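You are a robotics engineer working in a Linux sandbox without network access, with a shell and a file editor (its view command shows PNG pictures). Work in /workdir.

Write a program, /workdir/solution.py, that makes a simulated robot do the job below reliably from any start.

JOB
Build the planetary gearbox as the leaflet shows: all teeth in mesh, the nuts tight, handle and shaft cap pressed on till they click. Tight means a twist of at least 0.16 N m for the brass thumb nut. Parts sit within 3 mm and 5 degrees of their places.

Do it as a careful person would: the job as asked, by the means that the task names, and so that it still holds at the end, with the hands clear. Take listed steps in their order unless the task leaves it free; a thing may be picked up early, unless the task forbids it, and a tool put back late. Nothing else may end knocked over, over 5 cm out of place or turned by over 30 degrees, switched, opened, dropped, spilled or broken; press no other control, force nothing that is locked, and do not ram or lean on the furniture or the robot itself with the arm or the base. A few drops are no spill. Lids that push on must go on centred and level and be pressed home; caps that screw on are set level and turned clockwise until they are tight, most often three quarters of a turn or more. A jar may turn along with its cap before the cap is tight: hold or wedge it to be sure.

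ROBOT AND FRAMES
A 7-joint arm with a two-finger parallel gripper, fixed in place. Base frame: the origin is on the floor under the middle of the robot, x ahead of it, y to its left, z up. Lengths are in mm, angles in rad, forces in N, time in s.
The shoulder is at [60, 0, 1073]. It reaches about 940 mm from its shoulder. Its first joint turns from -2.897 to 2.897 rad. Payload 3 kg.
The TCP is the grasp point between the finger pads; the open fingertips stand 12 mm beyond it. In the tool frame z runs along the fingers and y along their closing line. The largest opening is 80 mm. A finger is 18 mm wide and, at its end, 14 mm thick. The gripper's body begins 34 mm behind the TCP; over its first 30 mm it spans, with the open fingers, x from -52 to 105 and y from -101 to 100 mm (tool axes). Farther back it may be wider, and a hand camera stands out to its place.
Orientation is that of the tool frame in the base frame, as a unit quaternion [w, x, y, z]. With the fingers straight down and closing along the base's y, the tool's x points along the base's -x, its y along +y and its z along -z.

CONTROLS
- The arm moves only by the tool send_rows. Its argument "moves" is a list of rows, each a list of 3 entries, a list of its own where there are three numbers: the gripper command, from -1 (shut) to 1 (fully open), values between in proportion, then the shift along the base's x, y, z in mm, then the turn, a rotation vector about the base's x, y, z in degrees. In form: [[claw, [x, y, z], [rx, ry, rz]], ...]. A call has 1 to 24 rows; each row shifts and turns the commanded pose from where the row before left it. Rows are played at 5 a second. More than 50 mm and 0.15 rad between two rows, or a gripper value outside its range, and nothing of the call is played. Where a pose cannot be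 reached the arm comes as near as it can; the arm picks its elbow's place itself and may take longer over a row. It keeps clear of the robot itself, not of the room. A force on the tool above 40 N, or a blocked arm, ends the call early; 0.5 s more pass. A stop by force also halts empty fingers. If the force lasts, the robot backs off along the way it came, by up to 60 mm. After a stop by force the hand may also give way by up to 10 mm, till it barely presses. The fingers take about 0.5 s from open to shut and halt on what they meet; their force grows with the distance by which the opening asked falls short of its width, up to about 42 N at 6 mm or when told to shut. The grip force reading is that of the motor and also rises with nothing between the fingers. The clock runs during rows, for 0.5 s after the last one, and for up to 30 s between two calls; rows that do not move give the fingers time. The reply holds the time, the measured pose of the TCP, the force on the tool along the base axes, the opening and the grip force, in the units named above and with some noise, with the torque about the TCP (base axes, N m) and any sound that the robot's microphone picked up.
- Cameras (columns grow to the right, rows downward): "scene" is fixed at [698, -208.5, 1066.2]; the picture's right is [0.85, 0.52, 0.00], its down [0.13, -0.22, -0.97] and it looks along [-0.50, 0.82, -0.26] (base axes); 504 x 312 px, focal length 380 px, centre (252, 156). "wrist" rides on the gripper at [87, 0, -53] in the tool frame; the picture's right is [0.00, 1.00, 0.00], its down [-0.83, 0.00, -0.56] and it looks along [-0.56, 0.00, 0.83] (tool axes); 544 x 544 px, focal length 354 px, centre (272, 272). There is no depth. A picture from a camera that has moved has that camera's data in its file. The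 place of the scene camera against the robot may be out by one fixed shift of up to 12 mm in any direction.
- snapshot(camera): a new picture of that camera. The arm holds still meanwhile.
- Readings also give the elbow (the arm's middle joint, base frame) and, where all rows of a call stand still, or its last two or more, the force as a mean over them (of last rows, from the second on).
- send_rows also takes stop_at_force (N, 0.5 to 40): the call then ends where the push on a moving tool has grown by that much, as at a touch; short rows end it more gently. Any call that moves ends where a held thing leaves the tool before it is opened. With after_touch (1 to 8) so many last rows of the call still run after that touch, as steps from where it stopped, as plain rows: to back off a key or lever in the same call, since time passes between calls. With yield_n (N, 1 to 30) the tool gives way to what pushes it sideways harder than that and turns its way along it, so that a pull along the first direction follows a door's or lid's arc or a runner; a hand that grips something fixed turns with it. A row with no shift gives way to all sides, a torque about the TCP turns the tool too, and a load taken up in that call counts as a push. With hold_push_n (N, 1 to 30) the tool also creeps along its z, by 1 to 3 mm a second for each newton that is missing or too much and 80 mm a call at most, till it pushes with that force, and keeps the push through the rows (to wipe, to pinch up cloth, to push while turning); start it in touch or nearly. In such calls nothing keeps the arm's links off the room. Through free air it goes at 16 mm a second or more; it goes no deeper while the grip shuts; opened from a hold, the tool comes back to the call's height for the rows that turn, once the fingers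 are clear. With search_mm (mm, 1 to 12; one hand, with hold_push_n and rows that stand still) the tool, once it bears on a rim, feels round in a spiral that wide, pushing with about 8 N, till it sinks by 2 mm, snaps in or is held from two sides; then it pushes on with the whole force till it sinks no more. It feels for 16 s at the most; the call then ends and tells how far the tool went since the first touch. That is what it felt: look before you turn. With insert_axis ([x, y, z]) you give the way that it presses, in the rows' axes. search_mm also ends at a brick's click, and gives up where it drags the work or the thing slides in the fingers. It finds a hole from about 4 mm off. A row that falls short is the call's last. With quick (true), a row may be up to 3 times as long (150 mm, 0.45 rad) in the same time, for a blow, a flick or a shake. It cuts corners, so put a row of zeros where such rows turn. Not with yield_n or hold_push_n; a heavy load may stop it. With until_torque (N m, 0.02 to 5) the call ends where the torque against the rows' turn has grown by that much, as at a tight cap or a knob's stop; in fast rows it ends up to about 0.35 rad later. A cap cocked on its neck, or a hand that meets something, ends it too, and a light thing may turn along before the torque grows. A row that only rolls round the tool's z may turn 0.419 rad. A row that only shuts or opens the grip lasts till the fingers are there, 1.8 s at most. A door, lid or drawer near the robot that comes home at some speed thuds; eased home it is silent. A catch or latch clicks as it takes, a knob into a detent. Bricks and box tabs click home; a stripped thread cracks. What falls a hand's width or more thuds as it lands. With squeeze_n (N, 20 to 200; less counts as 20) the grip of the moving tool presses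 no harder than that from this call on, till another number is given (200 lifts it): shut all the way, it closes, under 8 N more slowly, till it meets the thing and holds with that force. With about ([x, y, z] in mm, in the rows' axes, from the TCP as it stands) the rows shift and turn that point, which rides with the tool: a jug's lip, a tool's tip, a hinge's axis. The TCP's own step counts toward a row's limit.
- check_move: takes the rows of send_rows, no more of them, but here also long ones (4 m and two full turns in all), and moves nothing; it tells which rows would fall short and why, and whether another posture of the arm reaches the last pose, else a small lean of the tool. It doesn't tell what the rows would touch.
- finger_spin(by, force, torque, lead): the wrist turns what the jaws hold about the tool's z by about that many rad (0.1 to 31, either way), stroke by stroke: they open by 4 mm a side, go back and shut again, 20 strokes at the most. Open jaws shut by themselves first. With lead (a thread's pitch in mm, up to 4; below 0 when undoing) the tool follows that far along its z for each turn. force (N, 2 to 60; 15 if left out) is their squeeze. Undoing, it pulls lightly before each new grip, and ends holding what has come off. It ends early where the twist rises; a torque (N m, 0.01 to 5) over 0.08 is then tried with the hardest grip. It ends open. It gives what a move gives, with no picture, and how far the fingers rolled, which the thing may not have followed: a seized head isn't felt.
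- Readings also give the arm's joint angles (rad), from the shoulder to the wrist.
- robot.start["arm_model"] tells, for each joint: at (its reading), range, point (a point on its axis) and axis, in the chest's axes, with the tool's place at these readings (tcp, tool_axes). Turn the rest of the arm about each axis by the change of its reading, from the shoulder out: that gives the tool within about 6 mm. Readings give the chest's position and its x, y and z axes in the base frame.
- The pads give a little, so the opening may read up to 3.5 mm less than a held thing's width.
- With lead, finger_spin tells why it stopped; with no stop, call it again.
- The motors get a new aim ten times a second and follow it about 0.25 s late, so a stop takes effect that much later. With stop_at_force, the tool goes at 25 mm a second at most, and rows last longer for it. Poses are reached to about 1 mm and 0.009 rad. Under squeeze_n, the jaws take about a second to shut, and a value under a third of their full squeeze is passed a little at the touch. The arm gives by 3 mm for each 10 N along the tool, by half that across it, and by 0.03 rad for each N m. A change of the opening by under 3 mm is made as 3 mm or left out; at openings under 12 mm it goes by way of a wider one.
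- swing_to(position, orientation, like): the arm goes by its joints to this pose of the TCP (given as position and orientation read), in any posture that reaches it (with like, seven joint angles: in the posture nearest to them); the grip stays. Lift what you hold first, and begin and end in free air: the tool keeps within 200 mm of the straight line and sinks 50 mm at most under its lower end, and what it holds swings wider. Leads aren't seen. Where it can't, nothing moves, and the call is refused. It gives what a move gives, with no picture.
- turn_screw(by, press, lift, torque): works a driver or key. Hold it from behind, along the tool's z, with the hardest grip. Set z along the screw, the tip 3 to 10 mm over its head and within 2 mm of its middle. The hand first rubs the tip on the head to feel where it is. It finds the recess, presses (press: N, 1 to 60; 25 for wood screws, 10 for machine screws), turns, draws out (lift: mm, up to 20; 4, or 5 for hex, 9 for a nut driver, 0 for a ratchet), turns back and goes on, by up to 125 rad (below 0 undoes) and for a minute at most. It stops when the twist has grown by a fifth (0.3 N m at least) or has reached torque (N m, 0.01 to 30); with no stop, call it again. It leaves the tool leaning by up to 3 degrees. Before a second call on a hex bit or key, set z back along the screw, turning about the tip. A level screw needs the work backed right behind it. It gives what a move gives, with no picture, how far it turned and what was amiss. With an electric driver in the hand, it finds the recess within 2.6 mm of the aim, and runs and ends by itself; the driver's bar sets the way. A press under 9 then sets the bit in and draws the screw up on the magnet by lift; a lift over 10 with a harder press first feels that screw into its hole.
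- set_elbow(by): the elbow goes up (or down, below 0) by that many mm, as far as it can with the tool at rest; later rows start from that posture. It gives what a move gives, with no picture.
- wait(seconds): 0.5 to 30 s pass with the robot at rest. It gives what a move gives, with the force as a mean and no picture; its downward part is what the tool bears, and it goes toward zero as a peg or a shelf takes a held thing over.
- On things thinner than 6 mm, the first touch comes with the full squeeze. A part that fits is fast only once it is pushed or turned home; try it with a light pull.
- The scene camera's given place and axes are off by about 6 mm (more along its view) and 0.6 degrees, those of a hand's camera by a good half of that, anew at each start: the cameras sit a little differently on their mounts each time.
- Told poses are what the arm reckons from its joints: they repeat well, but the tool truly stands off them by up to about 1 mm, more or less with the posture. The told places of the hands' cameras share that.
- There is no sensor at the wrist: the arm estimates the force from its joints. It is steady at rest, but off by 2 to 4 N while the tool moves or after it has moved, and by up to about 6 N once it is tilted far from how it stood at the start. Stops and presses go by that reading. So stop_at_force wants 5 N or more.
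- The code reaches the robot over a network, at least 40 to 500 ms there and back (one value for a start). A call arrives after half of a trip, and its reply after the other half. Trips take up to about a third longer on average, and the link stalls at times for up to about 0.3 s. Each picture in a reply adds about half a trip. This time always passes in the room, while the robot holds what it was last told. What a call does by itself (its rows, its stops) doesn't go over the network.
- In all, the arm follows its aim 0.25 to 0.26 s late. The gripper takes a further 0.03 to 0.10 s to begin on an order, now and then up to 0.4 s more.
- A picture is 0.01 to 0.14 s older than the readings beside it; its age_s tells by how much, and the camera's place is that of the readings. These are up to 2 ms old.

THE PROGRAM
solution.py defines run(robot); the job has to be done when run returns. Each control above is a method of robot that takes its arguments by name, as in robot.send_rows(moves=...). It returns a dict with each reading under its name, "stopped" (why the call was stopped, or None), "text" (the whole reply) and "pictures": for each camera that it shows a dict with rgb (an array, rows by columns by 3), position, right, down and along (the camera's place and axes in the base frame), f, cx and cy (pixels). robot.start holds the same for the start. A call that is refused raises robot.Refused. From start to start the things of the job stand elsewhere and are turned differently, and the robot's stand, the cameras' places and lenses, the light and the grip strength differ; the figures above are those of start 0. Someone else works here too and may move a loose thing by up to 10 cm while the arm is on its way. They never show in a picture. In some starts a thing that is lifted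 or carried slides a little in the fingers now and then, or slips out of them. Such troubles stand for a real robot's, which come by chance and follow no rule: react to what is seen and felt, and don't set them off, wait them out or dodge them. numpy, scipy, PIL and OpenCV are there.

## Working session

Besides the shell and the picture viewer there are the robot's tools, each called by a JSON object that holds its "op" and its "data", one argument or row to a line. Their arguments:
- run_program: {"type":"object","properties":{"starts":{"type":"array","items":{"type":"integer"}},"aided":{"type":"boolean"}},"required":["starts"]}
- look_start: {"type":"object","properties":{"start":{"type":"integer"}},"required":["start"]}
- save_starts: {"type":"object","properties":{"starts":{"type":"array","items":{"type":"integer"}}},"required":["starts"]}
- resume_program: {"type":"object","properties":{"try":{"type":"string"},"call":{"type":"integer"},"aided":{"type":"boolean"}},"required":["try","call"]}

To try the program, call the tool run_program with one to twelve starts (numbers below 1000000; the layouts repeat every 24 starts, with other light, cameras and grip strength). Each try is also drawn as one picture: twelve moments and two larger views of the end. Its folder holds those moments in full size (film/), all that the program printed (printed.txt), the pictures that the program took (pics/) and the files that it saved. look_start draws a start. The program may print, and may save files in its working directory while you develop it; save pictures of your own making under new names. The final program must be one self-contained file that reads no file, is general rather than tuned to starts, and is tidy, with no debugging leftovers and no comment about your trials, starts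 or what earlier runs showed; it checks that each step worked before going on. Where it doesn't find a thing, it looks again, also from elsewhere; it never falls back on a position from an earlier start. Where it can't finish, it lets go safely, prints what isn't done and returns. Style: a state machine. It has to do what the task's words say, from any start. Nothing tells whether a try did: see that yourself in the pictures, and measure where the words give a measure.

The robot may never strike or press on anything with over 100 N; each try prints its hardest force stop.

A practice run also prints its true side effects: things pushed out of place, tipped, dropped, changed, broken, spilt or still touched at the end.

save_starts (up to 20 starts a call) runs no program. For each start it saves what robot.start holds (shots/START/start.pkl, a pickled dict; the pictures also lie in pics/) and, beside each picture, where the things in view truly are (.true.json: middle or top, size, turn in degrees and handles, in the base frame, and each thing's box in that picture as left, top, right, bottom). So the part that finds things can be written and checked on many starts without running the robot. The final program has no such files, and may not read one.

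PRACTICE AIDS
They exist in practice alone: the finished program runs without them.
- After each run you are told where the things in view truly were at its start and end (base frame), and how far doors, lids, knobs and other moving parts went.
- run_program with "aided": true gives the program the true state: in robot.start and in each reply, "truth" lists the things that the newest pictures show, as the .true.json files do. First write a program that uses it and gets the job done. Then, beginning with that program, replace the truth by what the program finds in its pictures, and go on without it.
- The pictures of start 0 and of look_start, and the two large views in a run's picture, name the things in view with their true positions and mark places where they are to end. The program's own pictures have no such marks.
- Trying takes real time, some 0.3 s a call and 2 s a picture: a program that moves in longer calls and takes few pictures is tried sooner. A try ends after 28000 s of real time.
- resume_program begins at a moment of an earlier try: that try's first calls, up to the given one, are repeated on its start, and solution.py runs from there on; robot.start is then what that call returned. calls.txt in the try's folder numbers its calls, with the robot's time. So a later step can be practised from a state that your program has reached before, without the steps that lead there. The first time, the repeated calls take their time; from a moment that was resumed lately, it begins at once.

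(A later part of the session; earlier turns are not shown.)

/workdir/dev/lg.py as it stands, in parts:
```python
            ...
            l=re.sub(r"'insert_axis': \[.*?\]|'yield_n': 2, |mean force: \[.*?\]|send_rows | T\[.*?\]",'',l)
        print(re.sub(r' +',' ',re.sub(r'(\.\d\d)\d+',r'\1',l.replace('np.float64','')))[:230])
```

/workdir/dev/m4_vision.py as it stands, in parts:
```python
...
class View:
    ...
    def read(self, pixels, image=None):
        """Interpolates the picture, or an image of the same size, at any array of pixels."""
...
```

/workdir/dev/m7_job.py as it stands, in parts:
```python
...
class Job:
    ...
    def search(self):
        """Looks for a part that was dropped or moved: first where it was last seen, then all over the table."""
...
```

```bash
cd /workdir; awk '/===== spin/{c++} c>=1&&c<=3' runs/024_start0/log.txt | grep -v "^   miss" | sed -e 's/np.float64//g' | cut -c1-200 | head -150
```

```text
===== spin nut 735.9 call 431
send_rows {} t738.9 p[395.0, 633.4, 823.1] F[3.1, 3.4, -0.1] T[-0.18, 0.09, 0.12] gap22.6 q7 1.76 
send_rows {} t743.2 p[394.8, 633.4, 822.5] F[0.0, 0.1, -0.2] T[-0.18, -0.01, -0.04] gap33.7 q7 -3.02 
send_rows {} t747.1 p[395.0, 633.3, 821.3] F[1.7, 3.2, 0.6] T[-0.3, 0.04, -0.04] gap22.6 q7 1.77 
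send_rows {} t751.0 p[393.6, 633.2, 822.2] F[0.3, 0.5, -1.3] T[-0.11, 0.0, -0.05] gap33.7 q7 -3.01 
send_rows {} t754.9 p[395.4, 633.0, 820.6] F[1.8, -0.5, 0.0] T[-0.2, -0.04, -0.1] gap22.4 q7 1.77 
send_rows {} t758.9 p[393.7, 633.8, 821.2] F[0.7, -0.2, -0.9] T[0.03, 0.13, -0.1] gap33.5 q7 -3.01 
send_rows {} t762.8 p[394.8, 633.3, 819.9] F[0.2, 0.0, 1.0] T[-0.17, 0.1, 0.1] gap22.4 q7 1.77 
send_rows {} t766.7 p[394.0, 633.6, 819.5] F[-0.1, -1.0, -0.2] T[-0.18, -0.03, -0.01] gap33.5 q7 -3.01 
send_rows {} t770.6 p[395.1, 633.3, 819.3] F[0.6, 2.0, 0.5] T[-0.12, 0.05, -0.1] gap22.4 q7 1.77 
send_rows {} t774.5 p[394.5, 633.2, 819.3] F[-0.8, -0.4, 0.3] T[-0.06, -0.11, 0.02] gap33.5 q7 -3.00 
send_rows {} t778.4 p[394.7, 633.4, 818.0] F[-1.5, 1.4, 0.7] T[-0.14, -0.08, 0.0] gap22.4 q7 1.77 
send_rows {} t782.3 p[394.3, 633.6, 818.9] F[-0.2, -0.1, 1.3] T[-0.13, -0.12, 0.09] gap33.5 q7 -3.01 
send_rows {} t786.2 p[394.8, 633.3, 817.8] F[1.7, 3.1, 0.3] T[-0.09, -0.13, -0.07] gap22.4 q7 1.78 
send_rows {} t790.5 p[393.8, 633.4, 817.5] F[0.2, -0.7, 1.1] T[-0.05, -0.18, -0.02] gap33.5 q7 -3.01 
send_rows {} t794.6 p[394.1, 633.0, 817.0] F[-2.0, 2.4, -4.0] T[-0.16, -0.16, 0.14] gap23.0 q7 0.51 
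send_rows {} t797.0 p[393.9, 632.9, 815.5] F[-0.8, -0.7, 0.5] T[0.08, -0.11, 0.02] gap33.8 q7 0.51 mean force: [-0.28, -0.53, 0.41]
===== tighten nut 797.0 call 447
send_rows {} t798.1 p[393.9, 632.9, 815.7] F[-0.7, -0.1, 0.4] T[0.26, -0.1, 0.09] gap23.0 q7 0.51 mean force: [-0.9, -0.65, 0.61]
wait {'seconds': 0.5} t799.4 p[393.9, 632.9, 815.7] F[-0.6, 0.2, 0.4] T[0.28, -0.07, 0.17] gap23.0 q7 0.51 mean force: [-0.85, -0.47, 0.96]
send_rows {} t800.3 p[393.6, 632.8, 815.7] F[-1.6, -3.0, -2.6] T[0.14, -0.07, 0.28] gap23.0 q7 0.55 
wait {'seconds': 0.5} t801.5 p[393.7, 632.8, 815.7] F[-2.4, -3.3, -4.8] T[0.39, 0.04, 0.2] gap23.0 q7 0.55 mean force: [-2.42, -3.76, -3.55]
send_rows {} t802.4 p[394.0, 633.0, 815.8] F[-1.5, -1.6, -5.6] T[0.09, -0.05, 0.09] gap23.0 q7 0.59 
wait {'seconds': 0.5} t803.6 p[394.0, 633.0, 815.8] F[0.4, 0.2, -7.4] T[0.2, 0.04, 0.14] gap23.0 q7 0.59 mean force: [-0.3, -0.61, -5.92]
send_rows {} t804.5 p[394.0, 633.1, 815.9] F[-0.3, -1.0, -7.0] T[0.1, -0.1, 0.25] gap23.0 q7 0.63 
wait {'seconds': 0.5} t805.7 p[394.0, 633.1, 815.9] F[-1.3, -3.0, -5.1] T[0.29, -0.01, 0.01] gap23.0 q7 0.63 mean force: [-0.82, -1.81, -5.9]
send_rows {} t806.6 p[394.1, 633.1, 816.0] F[-0.4, -0.7, -5.0] T[-0.06, -0.11, 0.16] gap23.0 q7 0.67 
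wait {'seconds': 0.5} t807.8 p[393.9, 633.4, 816.2] F[0.3, 0.2, -6.3] T[0.05, -0.08, 0.09] gap23.0 q7 0.67 mean force: [-0.03, -1.0, -5.0]
send_rows {} t808.7 p[393.8, 633.4, 816.3] F[-0.3, 0.0, -6.3] T[-0.01, 0.04, 0.16] gap23.0 q7 0.70 
wait {'seconds': 0.5} t809.9 p[393.8, 633.4, 816.3] F[-0.1, -0.1, -6.1] T[-0.2, 0.0, 0.05] gap22.8 q7 0.71 mean force: [-0.25, -0.38, -5.96]
send_rows {} t810.8 p[393.7, 633.4, 816.4] F[-0.6, -0.3, -4.9] T[-0.07, 0.08, 0.07] gap22.6 q7 0.75 
wait {'seconds': 0.5} t812.0 p[393.7, 633.4, 816.4] F[-1.1, -0.8, -4.5] T[0.03, 0.11, -0.1] gap22.8 q7 0.75 mean force: [-0.72, -0.06, -4.87]
send_rows {} t812.9 p[393.9, 633.5, 816.5] F[0.5, -1.4, -2.6] T[0.01, 0.1, 0.08] gap22.6 q7 0.79 
wait {'seconds': 0.5} t814.1 p[393.9, 633.5, 816.5] F[0.2, -0.6, -1.4] T[-0.2, 0.11, -0.08] gap22.6 q7 0.79 mean force: [0.27, -0.78, -2.15]
send_rows {} t815.0 p[393.8, 633.5, 816.6] F[1.0, -0.8, -2.4] T[0.06, 0.16, 0.19] gap22.4 q7 0.83 
wait {'seconds': 0.5} t816.2 p[393.8, 633.5, 816.6] F[0.8, 0.0, -3.1] T[0.23, 0.12, 0.11] gap22.4 q7 0.83 mean force: [0.62, -0.71, -2.19]
send_rows {} t817.1 p[393.7, 633.5, 816.7] F[-0.5, 0.5, -2.0] T[-0.22, 0.07, 0.23] gap22.6 q7 0.86 
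wait {'seconds': 0.5} t818.3 p[393.7, 633.6, 816.7] F[-0.9, -0.4, -1.8] T[0.21, 0.06, 0.12] gap22.4 q7 0.87 mean force: [-0.45, 0.66, -2.45]
send_rows {} t819.3 p[393.8, 633.6, 816.7] F[0.3, 0.4, -1.8] T[-0.12, 0.08, 0.34] gap22.6 q7 0.89 
wait {'seconds': 0.5} t820.6 p[394.0, 633.5, 816.6] F[1.2, 2.5, -4.8] T[0.04, -0.03, 0.28] gap22.6 q7 0.90 mean force: [0.12, 0.39, -2.18]
send_rows {} t821.5 p[393.9, 633.5, 816.6] F[-0.8, 1.3, -2.3] T[-0.08, -0.16, 0.43] gap22.8 q7 0.94 
wait {'seconds': 0.5} t822.7 p[393.9, 633.5, 816.6] F[-1.4, 0.3, -1.7] T[0.18, -0.16, 0.19] gap22.8 q7 0.94 mean force: [-0.88, 1.07, -2.14]
send_rows {} t823.6 p[393.9, 633.5, 816.7] F[1.4, -0.2, -3.4] T[0.15, 0.02, 0.27] gap23.0 q7 0.98 
wait {'seconds': 0.5} t824.8 p[393.9, 633.5, 816.7] F[0.9, 0.3, -2.2] T[-0.34, 0.12, 0.08] gap23.0 q7 0.98 mean force: [0.96, 0.28, -2.98]
send_rows {} t825.7 p[393.9, 633.5, 816.8] F[0.9, 0.5, -2.5] T[0.3, 0.16, 0.33] gap23.0 q7 1.01 
wait {'seconds': 0.5} t826.9 p[393.9, 633.4, 816.8] F[0.9, 2.8, -4.6] T[0.34, 0.07, 0.22] gap23.0 q7 1.02 mean force: [0.18, 0.96, -2.08]
send_rows {} t827.8 p[394.1, 633.4, 816.9] F[-0.6, -1.1, -1.3] T[0.25, 0.03, 0.25] gap23.0 q7 1.06 
wait {'seconds': 0.5} t829.0 p[394.1, 633.4, 816.9] F[1.2, 1.1, -3.8] T[0.07, -0.03, 0.16] gap23.0 q7 1.06 mean force: [0.1, -0.59, -1.77]
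send_rows {} t829.9 p[394.0, 633.4, 817.0] F[0.5, 0.2, -1.5] T[0.13, -0.03, 0.18] gap23.0 q7 1.10 
wait {'seconds': 0.5} t831.1 p[394.0, 633.4, 817.0] F[1.0, 2.1, -3.0] T[-0.06, -0.05, 0.14] gap23.0 q7 1.10 mean force: [0.08, 0.07, -0.92]
send_rows {} t832.0 p[394.0, 633.4, 817.1] F[1.7, 0.1, -2.6] T[-0.08, 0.02, 0.16] gap23.0 q7 1.14 
wait {'seconds': 0.5} t833.2 p[394.0, 633.4, 817.1] F[1.5, 0.3, -2.2] T[-0.16, 0.08, 0.02] gap23.0 q7 1.14 mean force: [1.18, -0.72, -2.08]
send_rows {} t834.1 p[393.8, 633.4, 817.4] F[0.5, 0.3, -2.6] T[-0.12, -0.12, 0.14] gap23.0 q7 1.18 
wait {'seconds': 0.5} t835.4 p[393.8, 633.4, 817.4] F[0.1, -0.2, -3.1] T[0.24, -0.12, 0.02] gap23.0 q7 1.18 mean force: [-0.13, -0.57, -2.32]
send_rows {} t836.2 p[394.1, 633.4, 817.4] F[-0.4, 1.9, -1.5] T[-0.08, -0.1, 0.05] gap22.8 q7 1.22 
wait {'seconds': 0.5} t837.5 p[394.1, 633.4, 817.4] F[-1.5, 0.7, 0.4] T[0.02, -0.01, -0.13] gap22.8 q7 1.22 mean force: [-0.82, 1.79, -0.97]
send_rows {} t838.4 p[394.6, 633.4, 817.5] F[-0.3, -0.6, -0.2] T[-0.2, -0.18, -0.03] gap22.8 q7 1.26 
wait {'seconds': 0.5} t839.6 p[394.6, 633.5, 817.6] F[-0.4, -2.5, 1.4] T[-0.17, -0.08, -0.27] gap22.6 q7 1.26 mean force: [0.11, -0.9, -0.21]
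send_rows {} t840.5 p[394.3, 633.5, 817.5] F[0.9, 0.3, -0.1] T[-0.24, -0.03, 0.12] gap22.6 q7 1.30 
wait {'seconds': 0.5} t841.7 p[394.4, 633.6, 817.5] F[0.2, 0.7, 0.4] T[-0.47, 0.07, -0.08] gap22.4 q7 1.30 mean force: [0.19, 0.12, 0.29]
send_rows {} t842.6 p[394.5, 633.5, 817.6] F[0.8, 0.4, 1.4] T[-0.26, -0.03, 0.15] gap22.4 q7 1.33 
wait {'seconds': 0.5} t843.8 p[394.5, 633.5, 817.6] F[0.3, -1.4, 2.8] T[-0.12, 0.05, 0.04] gap22.4 q7 1.34 mean force: [0.89, 0.16, 1.48]
send_rows {} t844.7 p[394.3, 633.6, 817.5] F[0.4, 1.3, 1.2] T[-0.44, 0.18, 0.22] gap22.6 q7 1.37 
wait {'seconds': 0.5} t845.9 p[394.3, 633.6, 817.5] F[0.5, 2.7, 0.2] T[-0.51, 0.23, 0.11] gap22.6 q7 1.37 mean force: [0.3, 1.66, 0.34]
send_rows {} t846.8 p[394.5, 633.6, 817.5] F[0.7, 0.7, 0.1] T[-0.36, 0.06, 0.36] gap22.6 q7 1.41 
wait {'seconds': 0.5} t848.0 p[394.5, 633.6, 817.5] F[1.4, 1.4, -0.2] T[-0.46, 0.14, 0.16] gap22.6 q7 1.41 mean force: [0.67, 0.4, 0.0]
send_rows {} t849.1 p[394.5, 633.6, 817.5] F[-0.4, 1.0, 1.2] T[-0.22, -0.09, -0.05] gap33.7 q7 1.42 mean force: [-0.12, 0.69, 0.75]
wait {'seconds': 0.5} t850.3 p[394.5, 633.6, 817.5] F[-0.4, 0.9, 1.2] T[-0.21, -0.09, -0.05] gap33.7 q7 1.42 mean force: [-0.43, 0.97, 1.19]
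TWIST 0.28 [ 0.14  0.23  0.12  0.09  0.11  0.09 -0.04 -0.03  0.14  0.16  0.3   0.27  0.14  0.26  0.19  0.15  0.07  0.06 -0.07 -0.19 -0.01  0.08  0.15  0.23]
===== retreat nut 850.3 call 497
send_rows {} t851.9 p[394.2, 633.0, 852.7] F[-0.7, 0.0, -0.4] T[-0.17, -0.15, -0.08] gap33.7 q7 1.42 
send_rows {} t853.1 p[394.2, 633.1, 852.7] F[-0.8, 0.1, -0.2] T[-0.17, -0.16, -0.07] gap79.9 q7 1.42 mean force: [-0.76, 0.1, -0.17]
===== check nut 853.1 call 499
VIEW 104
BOX [-0.07  0.1   0.14 -0.   -0.   -0.32  0.    0.    0.  ] [0.8  0.   0.5  0.25 0.   0.   0.76] angle 57.2 tip [0. 0. 0.]
ON SEAT [-0.52  0.01  0.39  0.15  0.9  -0.  ] 0.7760299186696189
===== choose nut 853.1 call 500
REAL 1798684509.2235198 97.638079492
PLAN nut 13 ((1.9), array([477.41,  39.42, 763.56,   6.29,   0.21,  -0.06]))
PLAN nut 13 ((2.2), array([457.46,  27.4 , 764.22, -20.71,   0.27,   0.04]))
===== approach nut 853.1 call 500
send_rows {} t858.0 p[430.1, 305.2, 811.1] F[0.6, -0.1, 2.0] T[-0.13, 0.04, 0.08] gap58.0 q7 1.19 
VIEW 105
RESIGHT [ 0.31  0.09  0.1  -0.17 -0.03  0.  ] 0.6371764953660618 [0.76]
send_rows {} t861.3 p[430.5, 305.8, 811.5] F[0.0, -0.8, 0.7] T[0.0, 0.03, 0.02] gap36.9 q7 -0.04 
send_rows {} t862.2 p[428.7, 303.3, 794.6] F[0.4, -1.2, 0.6] T[0.04, 0.07, 0.04] gap36.9 q7 -0.02 
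send_rows {'stop_at_force': 8} t864.3 p[429.4, 303.5, 769.2] F[-2.0, -0.2, 1.2] T[-0.08, -0.33, 0.03] gap36.9 q7 0.01 
VIEW 106
DOWN [ 0.13  0.06  0.06 -0.27  0.22  0.  ] 0.633594913999452 [428.93 303.24 748.12]
send_rows {'stop_at_force': 8} t866.0 p[429.5, 303.3, 763.3] F[-0.6, -1.7, 1.2] T[0.11, -0.1, 0.04] gap36.9 q7 0.00 
===== take nut 866.0 call 507
send_rows {} t867.1 p[429.5, 303.3, 763.4] F[-0.7, -1.6, 1.2] T[0.11, -0.1, 0.04] gap23.0 q7 0.00 mean force: [-0.67, -1.61, 1.2]
send_rows {} t868.6 p[429.0, 302.5, 777.4] F[-0.3, -0.8, -2.1] T[0.03, 0.01, -0.32] gap23.0 q7 -0.01 
===== carry nut 868.6 call 509
send_rows {} t872.5 p[271.5, 608.4, 848.2] F[-0.8, -1.8, 0.1] T[0.14, -0.23, -0.02] gap23.0 q7 0.18 
===== align nut 872.5 call 510
VIEW 107
BOX [-0.02 -0.33  0.49 -0.   -0.    0.13  0.    0.    0.  ] [0.63 0.   0.63 0.33 0.39 0.   0.67 0.76] angle 57.2 tip [0. 0. 0.]
HELD [-0.06 -0.04 -0.19  0.05  0.21  0.  ] 0.9152815140673561
OFFSET [  2.25   2.67  30.86  -0.5    0.62 -80.11] drop 0.0
send_rows {} t876.1 p[271.4, 607.6, 848.4] F[1.3, 0.5, -0.2] T[-0.26, 0.13, 0.07] gap23.0 q7 -1.06 
===== align nut 876.1 call 512
VIEW 108
BOX [ 0.11  0.19  0.39  0.01 -0.01 -0.03  0.    0.    0.  ] [0.63 0.   0.47 0.35 0.54 0.   0.57 0.76] angle 57.2 tip [0. 0. 0.]
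HELD [-0.11 -0.03 -0.13  0.27  0.04  0.  ] 0.8226850961855808
OFFSET [ 2.    1.61 31.11  0.18  0.12 -0.31] drop 0.0
send_rows {} t877.7 p[269.6, 605.9, 834.1] F[0.0, -0.3, 0.0] T[-0.25, -0.05, 0.06] gap23.0 q7 -1.05 
AIMED [ 0.2  -0.09 16.81 -0.27 -0.22  0.05]
===== lower nut 877.7 call 514
send_rows {'stop_at_force': 8} t880.2 p[269.6, 605.9, 823.3] F[-0.5, -0.2, 0.3] T[-0.26, -0.03, 0.18] gap23.0 q7 -1.04 stopped in row 8: the force on the tool changed by as much as was asked; the comm
===== spin nut 880.2 call 515
send_rows {} t883.1 p[269.8, 605.6, 822.5] F[-0.6, -3.8, -0.1] T[0.08, -0.09, 0.0] gap23.0 q7 1.77 
send_rows {} t887.0 p[269.5, 606.6, 822.8] F[-0.5, -0.5, 0.4] T[-0.07, -0.21, 0.01] gap33.8 q7 -2.92 
send_rows {} t890.9 p[269.1, 606.0, 821.5] F[-0.4, 0.2, 1.0] T[-0.09, -0.17, 0.07] gap23.0 q7 1.77 
send_rows {} t894.8 p[268.9, 606.4, 821.7] F[-0.6, -0.2, -0.5] T[-0.04, -0.01, -0.14] gap33.8 q7 -2.91 
send_rows {} t898.9 p[269.1, 605.8, 821.1] F[1.3, -1.7, -0.3] T[0.06, 0.02, -0.04] gap23.0 q7 1.78 
send_rows {} t902.8 p[268.4, 606.5, 821.6] F[-1.2, -0.1, 0.2] T[-0.13, -0.12, -0.07] gap33.8 q7 -2.91 
send_rows {} t906.8 p[269.1, 605.8, 820.3] F[-0.4, -0.3, 0.4] T[-0.08, 0.14, -0.09] gap22.8 q7 1.78 
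send_rows {} t910.8 p[269.1, 605.8, 820.1] F[-0.2, 0.1, 0.2] T[-0.22, 0.05, -0.05] gap33.8 q7 -2.92 
send_rows {} t914.7 p[269.3, 605.9, 819.1] F[-1.1, -0.9, 0.4] T[-0.09, -0.11, -0.03] gap22.8 q7 1.78 
send_rows {} t918.4 p[268.9, 606.4, 819.2] F[-0.9, -1.6, 0.1] T[0.13, -0.22, -0.01] gap33.8 q7 -2.91 
send_rows {} t922.3 p[269.4, 605.6, 818.2] F[-0.9, -2.0, 0.3] T[0.19, -0.04, 0.08] gap22.8 q7 1.78 
send_rows {} t926.2 p[269.2, 606.6, 819.3] F[-0.2, -1.4, -0.4] T[-0.08, 0.06, 0.0] gap33.8 q7 -2.90 
send_rows {} t930.1 p[268.8, 606.0, 818.0] F[-1.7, -0.8, -0.5] T[-0.03, -0.1, -0.07] gap22.8 q7 1.79 
send_rows {} t934.0 p[269.0, 606.0, 818.0] F[-0.9, -1.4, 0.8] T[0.06, -0.17, -0.05] gap33.7 q7 -2.90 
send_rows {} t937.2 p[269.6, 605.9, 817.1] F[0.3, -1.3, -1.1] T[-0.03, -0.16, 0.47] gap22.6 q7 0.45 
send_rows {} t938.8 p[269.6, 605.9, 817.1] F[-0.6, -1.1, -1.2] T[-0.01, -0.08, 0.02] gap33.7 q7 0.46 mean force: [-0.43, -1.19, -1.21]
===== tighten nut 938.8 call 531
send_rows {} t939.9 p[269.6, 605.9, 817.1] F[-0.4, -0.8, -1.1] T[0.06, 0.05, 0.16] gap22.6 q7 0.46 mean force: [-0.63, -1.1, -1.15]
wait {'seconds': 0.5} t941.1 p[269.6, 605.9, 817.1] F[-0.5, -1.0, -1.2] T[0.02, 0.04, 0.12] gap22.6 q7 0.46 mean force: [-0.6, -1.02, -1.07]
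send_rows {} t942.0 p[269.6, 605.9, 817.1] F[-0.6, -0.8, -0.3] T[-0.21, -0.37, 0.45] gap22.8 q7 0.49 
wait {'seconds': 0.5} t943.2 p[269.6, 605.9, 817.1] F[-1.0, -0.9, -0.1] T[-0.24, -0.43, 0.22] gap22.8 q7 0.49 mean force: [-0.61, -1.19, -0.2]
send_rows {} t944.1 p[269.6, 605.8, 817.1] F[-1.0, -1.0, -0.4] T[0.04, -0.18, 0.44] gap22.8 q7 0.53 
wait {'seconds': 0.5} t945.3 p[269.6, 605.8, 817.1] F[-0.8, -1.0, -0.4] T[0.13, -0.11, 0.18] gap22.8 q7 0.53 mean force: [-1.01, -0.72, -0.35]
send_rows {} t946.2 p[269.6, 605.8, 817.1] F[0.4, 0.4, 0.2] T[-0.16, -0.04, 0.45] gap23.0 q7 0.57 
wait {'seconds': 0.5} t947.4 p[269.6, 605.8, 817.1] F[0.6, 0.3, 0.3] T[0.03, 0.12, 0.23] gap23.0 q7 0.57 mean force: [0.34, 0.32, 0.27]
send_rows {} t948.3 p[269.6, 605.8, 817.1] F[0.4, -0.8, 0.4] T[-0.16, -0.26, 0.27] gap23.0 q7 0.61 
wait {'seconds': 0.5} t949.5 p[269.6, 605.8, 817.1] F[0.3, -0.6, 0.3] T[-0.03, -0.01, 0.22] gap23.0 q7 0.61 mean force: [0.22, -0.65, 0.36]
send_rows {} t950.4 p[269.6, 605.8, 817.1] F[1.2, 0.4, -0.7] T[-0.28, -0.06, 0.31] gap23.0 q7 0.65 
wait {'seconds': 0.5} t951.6 p[269.6, 605.7, 817.1] F[1.0, 0.3, -0.6] T[-0.22, 0.0, 0.27] gap23.0 q7 0.65 mean force: [1.0, 0.1, -0.59]
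send_rows {} t952.5 p[269.5, 605.7, 817.1] F[-0.6, -0.8, 0.0] T[-0.01, -0.05, 0.26] gap23.0 q7 0.68 
wait {'seconds': 0.5} t953.8 p[269.5, 605.7, 817.1] F[-1.0, -0.5, 0.0] T[-0.11, -0.13, 0.26] gap23.0 q7 0.69 mean force: [-0.83, -0.71, 0.1]
send_rows {} t954.7 p[269.7, 605.9, 817.1] F[1.0, -2.1, 0.6] T[-0.13, -0.04, 0.16] gap23.0 q7 0.73 
wait {'seconds': 0.5} t955.9 p[269.7, 605.9, 817.1] F[1.0, -2.7, 0.5] T[-0.21, -0.2, -0.1] gap23.0 q7 0.73 mean force: [0.93, -2.47, 0.52]
send_rows {} t956.8 p[269.7, 605.8, 817.1] F[-1.3, -0.6, 0.2] T[-0.41, -0.32, 0.05] gap22.8 q7 0.77 
wait {'seconds': 0.5} t958.0 p[269.7, 605.8, 817.1] F[-1.9, -0.2, -0.1] T[-0.32, -0.33, -0.07] gap22.8 q7 0.77 mean force: [-1.57, -0.34, -0.09]
send_rows {} t958.9 p[270.1, 606.0, 817.1] F[1.7, -2.4, 0.1] T[-0.15, 0.04, 0.03] gap22.6 q7 0.81 
wait {'seconds': 0.5} t960.1 p[270.1, 606.0, 817.1] F[1.7, -2.4, 0.1] T[-0.19, 0.01, 0.0] gap22.6 q7 0.81 mean force: [1.63, -2.38, 0.2]
send_rows {} t961.0 p[269.9, 605.9, 817.2] F[2.1, -3.2, 0.1] T[-0.08, -0.07, 0.16] gap22.6 q7 0.84 
wait {'seconds': 0.5} t962.2 p[270.0, 605.9, 817.1] F[1.7, -3.6, 0.4] T[-0.06, -0.05, 0.13] gap22.4 q7 0.84 mean force: [1.61, -3.95, 0.6]
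```

```bash
cd /workdir; cat > dev/tw.py <<'E'
import sys,re
for run in sys.argv[1:]:
    L=open(f'/workdir/runs/{run}/log.txt').read().split('\n'); st=None; row=[]
    for l in L:
        if l.startswith('====='):
            if row: print(' ',st,' '.join(row)); row=[]
            st=l.split()[1]
            if st=='lower' and 'nut' in l: print(run,l)
        m=re.search(r'p\[.*?, .*?, (.*?)\] F.*T\[.*?, .*?, (.*?)\] gap(\S+)',l)
        if m and st=='spin' and float(m[3])<30: row.append(f'{float(m[2]):.2f}/{m[3]}/z{m[1][1:]}')
        if m and st=='tighten':
            if l.startswith('wait'): row.append(f'{prev:.0f},{100*float(m[2]):.0f}/{m[3][1:]}')
            prev=100*float(m[2])
E
python dev/tw.py 024_start4 024_start7 024_start1
```

```text
024_start4 ===== lower nut 793.4 call 465
  spin 0.15/22.7/z22.4 -0.02/22.9/z21.1 0.08/22.9/z19.8 0.06/22.9/z18.6 0.07/22.9/z18.4 0.05/22.9/z17.2 0.24/22.9/z16.8 0.11/23.0/z16.2
  tighten 12,-5/2.9 24,22/2.9 35,28/2.9 12,11/3.8
  spin 0.22/23.2/z17.2 0.09/23.2/z16.9
  tighten 3,2/3.2 -1,-9/3.0 8,6/3.0 -1,-17/2.9 7,6/2.9 19,11/2.7 17,24/2.9 20,7/2.9 21,3/3.0 27,19/3.2 17,13/3.2 18,8/3.2 20,14/3.2 21,15/3.0 22,7/3.0 15,8/2.9 27,25/2.9 36,26/2.9 14,14/3.8
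  spin 0.12/23.2/z17.1 -0.02/23.2/z16.7
  tighten 9,1/3.2 13,13/3.2 16,5/3.0 10,6/2.9 6,-14/2.9 8,-3/2.7 18,17/2.9 17,4/2.9 21,6/2.9 21,22/3.0 30,14/3.2 27,14/3.2 13,14/3.2 16,14/3.2 18,12/3.0 17,8/3.0 15,19/2.9 20,13/2.9 30,25/2.9 43,35/2.9 17,18/3.8
024_start4 ===== lower nut 996.9 call 598
  spin 0.17/22.9/z21.7 0.15/22.9/z19.9 0.16/22.9/z19.3 0.07/22.9/z18.2 0.10/22.9/z18.1 0.01/22.9/z16.9 -0.08/22.9/z16.3 0.01/23.2/z16.8
  tighten -13,-16/3.2 8,-1/3.0 10,7/3.0 3,5/2.9 5,3/2.9 11,9/2.7 -6,-7/3.7
  spin 0.11/23.0/z17.0 0.19/23.0/z17.0
  tighten 8,10/2.9 19,10/3.0 25,7/3.0 16,13/3.2 7,7/3.2 9,0/3.2 3,-10/3.2 8,-7/3.0 5,-11/2.9 14,6/2.9 25,23/2.9 32,20/2.9 39,23/2.9 20,17/2.9 17,10/3.0 11,7/3.2 17,8/3.2 21,14/3.2 9,2/3.2 10,-1/3.0 17,3/3.0 12,2/2.9 17,11/2.9 24,13/2.9 3,2/3.8
  spin 0.29/22.9/z17.2 0.00/22.9/z17.1
  tighten -13,-4/2.9 21,5/2.9 16,9/3.0 27,12/3.0 13,10/4.0
  spin 0.26/22.9/z17.1 0.39/22.9/z16.7
  tighten 5,1/2.9 31,26/2.9 -1,-1/3.8
024_start4 ===== lower nut 1210.2 call 730
  spin 0.16/22.9/z22.9 0.05/22.9/z22.0 0.08/22.9/z21.2 0.03/22.9/z20.2 -0.01/22.9/z19.5 0.02/22.9/z18.6 0.00/22.9/z18.1 -0.02/22.9/z17.7
  tighten -6,-6/2.9 16,15/2.9 19,4/2.9 33,20/2.9 3,0/3.8
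024_start7 ===== lower nut 892.1 call 484
  spin 0.02/23.1/z22.8 -0.10/23.1/z21.2 0.05/23.1/z20.6 0.00/23.1/z19.4 0.04/23.1/z18.5 0.05/22.8/z17.7 0.00/22.8/z17.5 0.21/22.8/z17.7
  tighten 6,14/2.8 36,12/2.8 30,16/3.1 15,7/3.1 5,1/3.1 16,1/3.1 19,7/2.8 8,-5/2.8 7,-7/2.4 19,19/2.4 33,21/2.4 39,21/2.4 40,27/2.4 39,21/2.8 26,12/2.8 14,4/3.1 15,8/3.1 17,5/3.1 17,10/2.8 12,0/2.8 2,-5/2.4 9,-1/2.4 19,9/2.4 26,15/2.4 1,3/3.7
  spin -0.10/22.8/z17.7 0.09/22.8/z17.3
  tighten 9,-1/2.8 9,-2/2.8 1,0/2.4 18,10/2.4 26,22/2.4 39,25/2.4 6,6/3.7
024_start7 ===== lower nut 1088.0 call 590
  spin 0.02/23.1/z22.8 0.02/22.8/z19.6 0.00/23.1/z18.2 0.03/22.8/z18.0 -0.03/22.8/z17.9 0.00/22.4/z17.2 -0.04/22.4/z17.3 0.14/22.8/z17.7
  tighten 1,2/2.4 43,19/2.4 9,10/3.7
  spin -0.01/22.8/z18.1 0.06/22.8/z17.5
  tighten 1,6/2.8 2,-9/2.4 20,20/2.4 36,21/2.4 37,33/2.4 4,6/3.7
024_start7 ===== lower nut 1232.9 call 652
  spin 0.09/22.4/z22.3 0.13/22.8/z18.8 0.02/22.8/z17.7 0.03/22.8/z16.9 0.00/22.4/z17.4 0.07/22.4/z16.6 0.02/22.4/z16.8 0.01/22.8/z17.2
  tighten 2,-18/2.8 10,-7/2.4 19,13/2.4 0,0/3.7
  spin 0.09/23.1/z17.7 0.08/23.1/z17.4
  tighten -1,1/3.1 14,-1/3.1 4,1/3.1 7,-16/2.8 7,5/2.8 12,-10/2.4 21,19/2.4 29,24/2.4 8,6/3.7
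  spin 0.18/23.1/z17.5 0.19/23.1/z17.2
  tighten 19,14/3.1 25,16/3.1 11,19/3.1 18,13/2.8 6,5/2.8 10,4/2.4 21,1/2.4 22,2/2.4 36,16/2.4 42,21/2.8 32,16/2.8 27,19/3.1 24,8/3.1 19,-1/3.1 12,-3/3.1 12,-1/2.8 5,-1/2.8 5,-13/2.8 21,6/2.4 26,14/2.4 30,19/2.4 42,24/2.8 34,18/2.8 26,18/2.8 5,5/4.0
  spin 0.17/23.1/z17.6 0.21/23.1/z17.0
  tighten 21,17/3.1 26,-2/3.1 27,14/3.1 26,2/3.1 20,12/3.1 7,-9/2.8 0,-6/2.8 15,-8/2.4 16,4/2.4 28,14/2.4 34,19/2.8 34,26/2.8 39,21/3.1 32,31/3.1 21,7/3.1 29,9/3.1 20,1/3.1 9,-2/2.8 1,-12/2.8 11,0/2.4 17,4/2.4 21,11/2.4 36,22/2.4 26,15/2.8 0,2/3.7
  spin 0.25/22.8/z17.6 0.33/23.1/z17.3
  tighten 6,17/3.1 23,9/3.1 25,10/3.1 21,17/3.1 7,5/3.1 9,-7/2.8 6,-7/2.8 0,-3/2.4 17,-7/2.4 24,10/2.4 20,9/2.4 21,6/2.8 16,-2/2.8 18,2/3.1 13,-3/3.1 18,3/3.1 13,-1/3.1 5,-3/2.8 3,-17/2.8 3,-13/2.4 11,0/2.4 32,23/2.4 35,21/2.4 42,25/2.4 7,6/3.7
024_start1 ===== lower nut 754.7 call 404
  spin -0.03/22.2/z27.2 -0.09/22.6/z24.7 -0.04/22.6/z24.5 -0.05/22.6/z23.2 0.11/22.6/z22.3 0.03/22.6/z21.4 0.10/22.6/z20.7 0.13/22.7/z21.4
  tighten 2,-7/2.7 7,3/2.7 -9,-1/2.6 5,-18/2.4 4,-15/2.2 18,14/2.2 24,17/2.2 21,20/2.2 -16,-16/4.2
024_start1 ===== lower nut 876.0 call 459
  spin 0.02/22.7/z23.5 -0.02/22.6/z22.1 -0.08/22.6/z21.7 -0.07/22.6/z21.0 0.03/22.6/z19.8 -0.05/22.6/z19.1 0.06/22.6/z18.2 0.01/22.7/z18.2
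  tighten -18,2/2.7 -11,-17/2.6 15,-11/2.6 33,21/2.6 -1,0/3.4
```

```bash
cd /workdir; python dev/lg.py 024_start7 928 1000 | cut -c1-200; ls runs/024_start7 | head -20; cat dev/rv.py
```

```text
===== choose handle 1710.6 call 928
REAL 1798688430.24 117.02
===== steer handle 1710.6 call 928
SETBACK the crank does not stay where it is put
VIEW 130
BOX [ 0.01 -0.3 0.34 -0.01 -0.01 -0.01 -0. 0. 0. -0.2 ] [0.71 0. 0.5 0. 0. 0.38 0.62 0.51 0.67 0.76 0.53 0.56] angle 58.6 tip [0. 0. 0.]
VIEW 131
BOX [-0.09 0.26 0.41 0. 0. -0.01 -0. 0. 0. -0.57] [0.81 0. 0.49 0.39 0. 0.4 0.67 0.82 0.65 0.79 0.51 0.59] angle 52.6 tip [0. 0. 0.]
===== choose handle 1724.3 call 937
REAL 1798688460.93 118.09
PLAN handle 13 ((111.6), array([556.39, 32.41, 764.45, 4.96, -4.24, 48.82]))
===== tell_ends handle 1724.3 call 937
VIEW 132
RESIGHT [-2.2 3.7 0.11 -4.27 0.65 0.14] 0.64 [0.48]
VIEW 133
RESIGHT [-0.63 -0.47 1.45 0.61 -0.99 -0.23] 0.71 [0.61]
ENDS {1: 0.05, -1: 0.05}
===== choose handle 1752.1 call 943
REAL 1798688489.97 128.98
PLAN handle 13 ((113.5), array([555.74, 32.85, 765.26, 4.35, -3.71, 48.86]))
===== approach handle 1752.1 call 943
VIEW 134
RESIGHT [ 0.14 -0.31 -1.99 0.22 -0.58 -0.88] 0.61 [0.64]
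VIEW 135
DOWN [ 0.01 0.02 -1.37 -1.82 -0.14 -1.38] 0.54 [512.33 290.31 757.25]
===== take handle 1776.8 call 950
===== carry handle 1779.7 call 952
===== set_down handle 1779.7 call 952
SETBACK it cannot be held in a way that fits
===== choose handle 1789.8 call 956
REAL 1798688534.72 140.87
PLAN handle 13 ((0.6), array([553.06, 42.96, 768.62, 1.27, 0. , 0. ]))
===== approach handle 1789.8 call 956
VIEW 136
RESIGHT [ 0.87 0.17 2.41 0.13 -0.04 -0. ] 0.74 [0.48]
VIEW 137
DOWN [ 1.1 0.02 2.07 0.41 0.2 -0. ] 0.57 [465.93 376.95 749.69]
===== take handle 1803.7 call 963
===== carry handle 1806.6 call 965
===== align handle 1810.5 call 966
VIEW 138
BOX [ 0.18 -0.07 0.43 0.01 0.02 0.02 0. 0. 0. 0.34] [0.66 0. 0.55 0.37 0.26 0. 0.59 0.75 0.73 0.65 0.68 0.67] angle 52.6 tip [0. 0. 0.]
HELD [-0.1 -0.09 1.11 0.09 0.34 -0. ] 0.56
SLID 0.7 [-0.67 -0.09 1.68 -0.25 0.81 -0. ] 0.58
OFFSET [ 0.91 -1.06 19.48 -0.77 0.3 80.13] drop 0.0
===== align handle 1815.3 call 968
VIEW 139
BOX [-0.05 0.01 0.47 0. 0.01 0.01 0. 0. 0. 0.01] [0.7 0. 0.53 0.36 0.38 0.41 0.56 0.75 0.7 0.69 0.64 0.67] angle 52.6 tip [0. 0. 0.]
HELD [ 0.17 -0.02 1.08 -0.13 2.95 -0. ] 0.55
SLID 0.7 [ 0.29 -0.01 1.14 -0.08 3.53 -0. ] 0.55
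OFFSET [ 1.89 -0.82 20.51 -1.35 2.19 0.27] drop 0.0
AIMED [-0.51 0.28 14.51 -0.04 -0.04 -0.09]
===== start handle 1821.3 call 973
{'hold_push_n': 9, } t1825.6 p[377.8, 602.0, 849.6] F[-1.5, 0.7, 10.3] gap16.2 q7 0.50 
{'hold_push_n': 13, } t1827.7 p[377.8, 602.1, 849.6] F[-1.2, 2.3, 13.2] gap16.2 q7 0.50 
{'hold_push_n': 17, } t1829.8 p[378.0, 602.3, 849.6] F[-1.3, 1.4, 16.6] gap16.2 q7 0.50 
{'hold_push_n': 4, } t1832.3 p[377.8, 601.5, 849.6] F[-0.9, 3.8, 4.2] gap16.2 q7 0.50 
VIEW 140
BOX [-0.01 -0.08 0.3 0.01 -0.01 0.05 0. 0. 0. 2.16] [0.73 0. 0.51 0. 0.31 0.57 0.58 0.74 0.72 0.73 0.38 0.67] angle 52.6 tip [0. 0. 0.]
BOX [-0.01 -0.08 0.3 0.01 -0.01 0.05 -0. 0. 0. -0.83] [0.73 0. 0.51 0. 0.32 0.57 0.58 0.74 0.72 0.73 0.38 0.67] angle 52.6 tip [0. 0. 0.]
HELD [ 0. -0.07 1.5 0.21 3.98 -0. ] 0.58
SLID 0.7 [ 0.13 -0.08 1.51 0.44 4.45 0.02] 0.60
STARTED [ 1.67 12.47 1.04]
===== back_off handle 1832.3 call 979
SETBACK it does not go onto its seat
===== carry handle 1836.8 call 980
===== align handle 1840.3 call 981
VIEW 141
BOX [-0.04 0.02 0.5 0.01 0.02 -0.1 -0. 0. 0. -2.4 ] [0.69 0. 0.55 0.35 0.33 0. 0.59 0.75 0.72 0.73 0.45 0.7 ] angle 52.6 tip [0. 0. 0.]
HELD [-0.21 -0.09 1.4 -0.25 0.87 -0. ] 0.58
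SLID 0.7 [-0.43 -0.06 1.58 -0.54 1.04 -0. ] 0.59
OFFSET [-1.92 -3.68 18.82 -1.4 -3.71 79.51] drop 0.0
===== align handle 1844.9 call 983
VIEW 142
BOX [-0.05 0.1 0.31 0.02 0.02 0.03 0. 0. 0. 1.75] [0.76 0. 0.51 0.32 0.39 0.35 0.57 0.74 0.65 0.72 0.45 0.69] angle 52.6 tip [0. 0. 0.]
HELD [-0.04 0.04 1.57 0.19 4.05 -0. ] 0.56
SLID 0.7 [0.07 0.05 1.59 0.28 4.52 0.01] 0.58
OFFSET [ 0.28 1.17 19.2 -2.21 2.31 -0.19] drop 0.0
AIMED [ 0.28 -0.53 14.3 0.43 0.01 -0.12]
===== start handle 1851.0 call 988
{'hold_push_n': 12, 'search_mm': 3, } t1869.5 p[379.7, 599.6, 849.2] F[-4.2, 3.2, 8.0] gap16.2 q7 0.50 | the tool went since the first touch: [2.6, -1.7, -0.4]
{'hold_push_n': 4, } t1871.6 p[380.0, 598.7, 849.4] F[-2.5, 2.1, 4.7] gap16.2 q7 0.51 
{'hold_push_n': 9, } t1873.7 p[380.1, 598.9, 849.4] F[-3.7, 2.4, 7.8] gap16.2 q7 0.51 
{'hold_push_n': 13, } t1875.8 p[380.1, 599.0, 849.3] F[-1.7, 1.9, 12.4] gap16.2 q7 0.51 
{'hold_push_n': 17, } t1877.9 p[380.2, 599.1, 849.2] F[-2.8, 0.1, 17.9] gap16.2 q7 0.51 
{'hold_push_n': 4, } t1880.4 p[379.8, 597.9, 849.4] F[-1.1, 3.2, 5.0] gap16.2 q7 0.51 
VIEW 143
BOX [-0.17 0.1 0.2 0.01 -0.01 0.1 -0. 0. 0. -3.66] [0.72 0. 0.53 0. 0.33 0.63 0.61 0.77 0.72 0.75 0.2 0.7 ] angle 52.6 tip [0. 0. 0.]
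BOX [-0.17 0.08 0.18 0.01 -0.01 0.1 0. 0. 0. 0.09] [0.72 0. 0.52 0. 0.34 0.62 0.6 0.76 0.73 0.75 0.38 0.71] angle 52.6 tip [0. 0. 0.]
HELD [ 0.11 0.03 1.49 -0.22 4.95 -0. ] 0.62
STARTED [ 6.48 12.4 1. ]
===== back_off handle 1880.4 call 996
SETBACK it does not go onto its seat
===== carry handle 1884.9 call 997
===== align handle 1888.4 call 998
VIEW 144
BOX [ 0.27 -0.15 0.36 0.01 0.02 -0.11 -0. 0. 0. -2.22] [0.69 0. 0.52 0.37 0.31 0. 0.6 0.72 0.7 0.7 0.39 0.61] angle 52.6 tip [0. 0. 0.]
BOX [ 0.26 -0.15 0.35 0.01 0.02 1.89 -0. 0. 0. -2.01] [0.7 0. 0.53 0.37 0.31 0. 0.59 0.72 0.7 0.71 0.34 0.62] angle 52.6 tip [0. 0. 0.]
HELD [-0.03 0. 1.34 0.11 1.81 -0. ] 0.57
SLID 0.7 [ 0.01 -0.02 1.39 0.38 2.32 0.02] 0.57
OFFSET [-2. -2.73 16.91 -3.07 -5.34 79.47] drop 0.0
c0000_find_foot.pkl
c0002_survey.pkl
c0034_approach.pkl
c0034_choose.pkl
c0036_search.pkl
c0042_approach.pkl
c0042_choose.pkl
c0049_take.pkl
c0051_carry.pkl
c0052_align.pkl
c0056_lower.pkl
c0058_release.pkl
c0059_retreat.pkl
c0061_check.pkl
c0062_approach.pkl
c0062_choose.pkl
c0068_take.pkl
c0070_carry.pkl
c0071_align.pkl
c0073_lower.pkl
"""rv.py RUN tag... : montage of marks (e.g. 017_hover) or plain views (17)"""
exec(open('/workdir/dev/core.py').read())
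def load(run,n,cam=None):
    d=pickle.load(open(f'/workdir/runs/{run}/v{n:03d}.pkl','rb'))
    if cam is None: cam=Camera(); cam.mount=d['mount']
    E=d['tool']@NOMINAL_MOUNT
    v=View(dict(rgb=d['rgb'],f=d['f'],cx=d['centre'][0]+.5,cy=d['centre'][1]+.5,position=E[:3,3],right=E[:3,0],down=E[:3,1],along=E[:3,2]),cam,d['gap']); v.number=n
    return v
def marks(run,n):
    return [(f.split('_')[-1][:-4],)+pickle.load(open(f,'rb')) for f in sorted(glob.glob(f'/workdir/runs/{run}/m{n:03d}_*.pkl'))]
def panel(run,n,size=440,half=None,dots=True):
    v=load(run,n); ms=marks(run,n); pts=[];cols=[];centre=np.array([272,272.]);h=272
    if ms:
        _,_,mount,bodies=ms[-1]; v.camera.mount=mount; bodies=[(globals()[k],p) for k,p in bodies]
        for i,(S,P) in enumerate(bodies):
            if not dots: break
            o=Outline.of(v,S,P,bodies[:i]+bodies[i+1:],reach=3,most=260 if S.radius<30 else 500)
            if len(o.start): m,t=o.match(0*o.start[:,0],.8); pts+=list(o.start); cols+=[(0,255,0) if a>.25 else (255,0,255) for a in t]
        S,P=bodies[-1]; centre=v.project(apply(P,S.middle)); h=half or np.clip(S.radius*7+40,110,272)
        if h>=272: centre=np.array([272,272.])
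    im=draw(v,np.array(pts+[[-99,-99]]),size,half=h,centre=centre,cols=cols+[(0,0,0)])
    cv2.putText(im,f'{n} '+(ms[-1][0] if ms else ''),(4,16),0,.55,(255,255,255),2); return im
if __name__=='__main__':
    run=sys.argv[1]; a=sys.argv[2:]; dots='-n' not in a; half=272 if '-w' in a else None
    ns=[int(x) for x in a if x[0]!='-']
    k=3 if len(ns) in(1,2,3,5,6,9) else 4
    mont([panel(run,n,440 if k==3 else 330,half,dots) for n in ns],min(k,len(ns)))
```

```bash
cd /workdir; python dev/rv.py 024_start7 132 133 134 136 137 139 -n; cp pics/a.png pics/b.png; python dev/lg.py 024_start7 1000 1200 | grep -v "^VIEW\|hold_push" | cut -c1-180 | tail -60; python dev/lg.py 024_start0 722 760 | cut -c1-200
```

```text
SLID 0.7 [-0.55 0.11 0.13 -0.2 -2.74 -0. ] 0.58
OFFSET [-1.01 -2.49 16.85 -7.34 -7.87 79.12] drop 0.0
===== align handle 2059.8 call 1057
BOX [ 0. -0.02 0.35 -0. -0. 0.04 -0. 0. 0. -0.54] [0.73 0. 0.5 0.32 0.46 0.54 0.57 0.76 0.67 0.69 0.41 0.64] angle 52.6 tip [0. 0. 0.]
BOX [ 0. -0.02 0.35 -0. -0.01 2.03 -0. 0. 0. -0.55] [0.73 0. 0.5 0.33 0.46 0.54 0.57 0.76 0.67 0.69 0.43 0.64] angle 52.6 tip [0. 0. 0.]
HELD [ 0.17 0.01 -0.05 -0.17 0.61 0. ] 0.55
SLID 0.7 [ 0.15 0.02 -0.02 -0.28 0.64 0. ] 0.54
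OFFSET [ 0.52 -1.71 17.1 -1.76 2.09 0.22] drop 0.0
AIMED [ 0.42 -0.61 15.2 -0.23 0.28 0.16]
===== start handle 2070.1 call 1062
BOX [ 0. 0.06 0.5 -0.01 -0.01 0.08 -0. 0. 0. -4.96] [0.67 0. 0.51 0. 0.35 0.16 0.59 0.46 0.7 0.79 0.34 0.57] angle 52.6 tip [0. 0. 0.]
BOX [-0. 0.07 0.5 -0.01 -0.01 -1.9 0. 0. 0. 2.68] [0.67 0. 0.51 0. 0.35 0.16 0.59 0.46 0.7 0.79 0.42 0.57] angle 52.6 tip [0. 0. 0.]
HELD [ 0.15 0.11 -0.13 -0.26 0.45 0. ] 0.58
SLID 0.7 [ 0.08 0.15 -0.08 -0.42 0.47 0. ] 0.58
STARTED [ 1.54 12.05 0.36]
===== back_off handle 2099.9 call 1070
SETBACK it does not go onto its seat
===== set_down handle 2104.5 call 1071
SETBACK it cannot be held in a way that fits
{'stop_at_force': 6} t2109.8 p[465.2, 436.8, 771.0] F[-0.5, 2.4, 0.4] gap16.2 q7 0.13 stopped in row 5: the force on the tool changed by as much as was asked; the commanded pose no
===== choose handle 2112.9 call 1075
REAL 1798690990.27 197.34
PLAN handle 13 ((0.9), array([598.65, 47.17, 768.62, 0.24, 0. , -0. ]))
===== approach handle 2112.9 call 1075
RESIGHT [ 0.55 -1.02 2.8 0.12 0.01 -0. ] 0.69 [0.6]
DOWN [-0.2 -0.05 1.54 0.35 0.07 -0. ] 0.51 [466.85 439. 749.16]
===== take handle 2127.0 call 1082
===== carry handle 2129.9 call 1084
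===== align handle 2133.4 call 1085
BOX [-0.09 0.04 0.27 0.01 0. -0.11 -0. 0. 0. -1.43] [0.75 0. 0.54 0.36 0.26 0. 0.59 0.8 0.73 0.64 0.26 0.63] angle 52.6 tip [0. 0. 0.]
BOX [-0.1 0.03 0.28 0.01 -0. 1.88 -0. 0. 0. -3.64] [0.75 0. 0.55 0.36 0.26 0. 0.6 0.8 0.73 0.66 0.28 0.63] angle 52.6 tip [0. 0. 0.]
SETBACK the gearbox cannot be made out
BOX [ 0.28 0.06 0.21 -0.01 -0.01 -0.13 -0. 0. 0. -1.45] [0.86 0. 0.54 0.3 0.18 0.07 0.51 0.71 0.79 0.77 0.46 0.68] angle 52.6 tip [0. 0. 0.]
===== carry handle 2143.6 call 1090
===== align handle 2147.3 call 1091
BOX [-0.08 0.05 0.39 0.01 0.01 0.02 -0. 0. 0. -2.23] [0.72 0. 0.52 0.36 0.3 0. 0.57 0.79 0.72 0.61 0.28 0.61] angle 52.6 tip [0. 0. 0.]
BOX [-0.08 0.05 0.39 0.01 0.01 0.02 -0. 0. 0. -2.23] [0.72 0. 0.52 0.36 0.3 0. 0.57 0.79 0.72 0.61 0.28 0.61] angle 52.6 tip [0. 0. 0.]
SETBACK the gearbox cannot be made out
BOX [-0.09 -0.02 0.34 -0.01 0. 0. -0. 0. 0. -0.08] [0.86 0. 0.56 0.21 0.23 0.07 0.49 0.71 0.8 0.79 0.46 0.66] angle 52.6 tip [0. 0. 0.]
===== carry handle 2157.1 call 1096
===== align handle 2160.8 call 1097
BOX [-0.11 0.08 0.31 0.01 0.01 0.02 -0. 0. 0. -0.58] [0.76 0. 0.54 0.33 0.3 0. 0.6 0.8 0.72 0.58 0.23 0.62] angle 52.6 tip [0. 0. 0.]
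BOX [-0.11 0.08 0.31 0.01 0.01 0.02 -0. 0. 0. -0.58] [0.76 0. 0.54 0.33 0.3 0. 0.6 0.8 0.72 0.58 0.23 0.62] angle 52.6 tip [0. 0. 0.]
SETBACK the gearbox cannot be made out
BOX [ 0.06 -0.06 0.29 -0. -0. -0.01 0. 0. 0. 0.08] [0.86 0. 0.54 0.21 0.21 0.07 0.52 0.74 0.78 0.78 0.48 0.66] angle 52.6 tip [0. 0. 0.]
===== carry handle 2170.9 call 1102
===== align handle 2174.4 call 1103
BOX [-0.04 -0.01 0.22 0.02 -0. 0.03 -0. 0. 0. -2.29] [0.72 0. 0.51 0.35 0.26 0. 0.59 0.79 0.72 0.61 0.27 0.6 ] angle 52.6 tip [0. 0. 0.]
BOX [-0.04 -0.01 0.22 0.02 -0. 0.03 -0. 0. 0. -2.29] [0.72 0. 0.51 0.35 0.26 0. 0.59 0.79 0.72 0.61 0.27 0.6 ] angle 52.6 tip [0. 0. 0.]
SETBACK the gearbox cannot be made out
BOX [-0.1 0.03 0.33 -0. 0. 0.01 0. 0. 0. 0. ] [0.85 0. 0.58 0.34 0.2 0.07 0.53 0.75 0.8 0.79 0.47 0.66] angle 52.6 tip [0. 0. 0.]
===== carry handle 2184.3 call 1108
===== align handle 2188.1 call 1109
BOX [ 0.03 -0.1 0.15 0.02 0. -0.01 -0. 0. 0. -0.01] [0.71 0. 0.51 0.36 0.26 0. 0.59 0.79 0.71 0.61 0.24 0.61] angle 52.6 tip [0. 0. 0.]
BOX [ 0.03 -0.1 0.15 0.02 0. -0.01 -0. 0. 0. -0.01] [0.71 0. 0.51 0.36 0.26 0. 0.59 0.79 0.71 0.61 0.24 0.61] angle 52.6 tip [0. 0. 0.]
SETBACK the gearbox cannot be made out
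===== withdraw handle 2188.1 call 1110
{'stop_at_force': 6} t2198.4 p[167.2, 582.6, 769.9] F[2.6, 0.6, 1.9] gap16.2 q7 0.23 stopped in row 6: the force on the tool changed by as much as was asked; the commanded pose now
===== report handle 2204.5 call 1116

===== choose handle 1252.7 call 722
REAL 1798686256.60 115.94
===== steer handle 1252.7 call 722
SETBACK the crank does not stay where it is put
VIEW 129
BOX [ 0.09 0.14 0.31 0. -0.02 -0.01 -0. 0. 0. -0.1 ] [0.62 0. 0.49 0.36 0.19 0. 0.57 0.8 0.68 0.55 0.63 0.46] angle 57.2 tip [0. 0. 0.]
VIEW 130
BOX [ 0.35 -0.09 0.1 0.03 0.02 0. 0. 0. 0. 1.11] [0.7 0. 0.5 0. 0.01 0.08 0.53 0.76 0.58 0.6 0.52 0.5 ] angle 52.2 tip [0. 0. 0.]
===== choose handle 1263.6 call 731
REAL 1798686286.60 116.93
PLAN handle 13 ((112.5), array([437.1 , 32.24, 764.37, -98.89, -22.72, 3.55]))
===== tell_ends handle 1263.6 call 731
VIEW 131
RESIGHT [-4.21 -0.59 0.53 2.47 0.45 0.44] 0.74 [0.49]
VIEW 132
RESIGHT [ 0.8 -1.75 0.71 -2.78 -0.85 -0.12] 0.74 [0.63]
ENDS {1: 0.01, -1: 0.56}
===== choose handle 1284.3 call 735
REAL 1798686309.69 127.01
PLAN handle 13 ((112.9), array([432.9 , 32.22, 765.45, -98.54, -22.74, 3.42]))
===== approach handle 1284.3 call 735
VIEW 133
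RESIGHT [-1.16 0.68 -1.06 0.42 0.71 -1.18] 0.56 [0.68]
VIEW 134
DOWN [-0.34 0.86 -1.47 1.04 0.42 0.07] 0.51 [431.27 219.39 756.84]
===== take handle 1306.4 call 742
===== carry handle 1309.0 call 744
===== set_down handle 1309.0 call 744
SETBACK it cannot be held in a way that fits
{'stop_at_force': 6} t1315.5 p[548.9, 323.3, 766.0] F[-1.4, -1.4, 1.0] gap16.5 q7 -0.08 stopped in row 5: the force on the tool changed by as much as was asked; the commanded pose now lies on the row'
===== choose handle 1318.3 call 748
REAL 1798686348.27 137.71
PLAN handle 13 ((0.1), array([583.28, 33.43, 768.72, 0.83, -0. , 0. ]))
===== approach handle 1318.3 call 748
VIEW 135
RESIGHT [-0.34 2.03 1.64 0.12 -0.01 -0. ] 0.75 [0.42]
VIEW 136
DOWN [ 0.4 1.25 0.39 0.52 0.39 -0. ] 0.59 [547.17 322.61 748.11]
===== take handle 1330.6 call 755
===== carry handle 1333.2 call 757
===== align handle 1337.7 call 758
VIEW 137
BOX [ 0.11 0.18 0.51 0. 0.03 -0. -0. 0. 0. -0.61] [0.84 0. 0.45 0.17 0. 0.18 0.6 0.71 0.7 0.55 0.38 0.5 ] angle 52.2 tip [0. 0. 0.]
BOX [ 0.12 0.18 0.51 0. 0.04 -1.99 0. 0. 0. 2.41] [0.84 0. 0.46 0.16 0. 0.18 0.61 0.71 0.7 0.54 0.39 0.5 ] angle 52.2 tip [0. 0. 0.]
HELD [ 0.09 -0.14 0.37 0.33 1.1 0. ] 0.58
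SLID 0.7 [ 0.38 -0.17 0.49 0.6 4.16 0.03] 0.63
OFFSET [-0.85 2.04 19.1 -4.38 -1.27 79.97] drop 0.0
```

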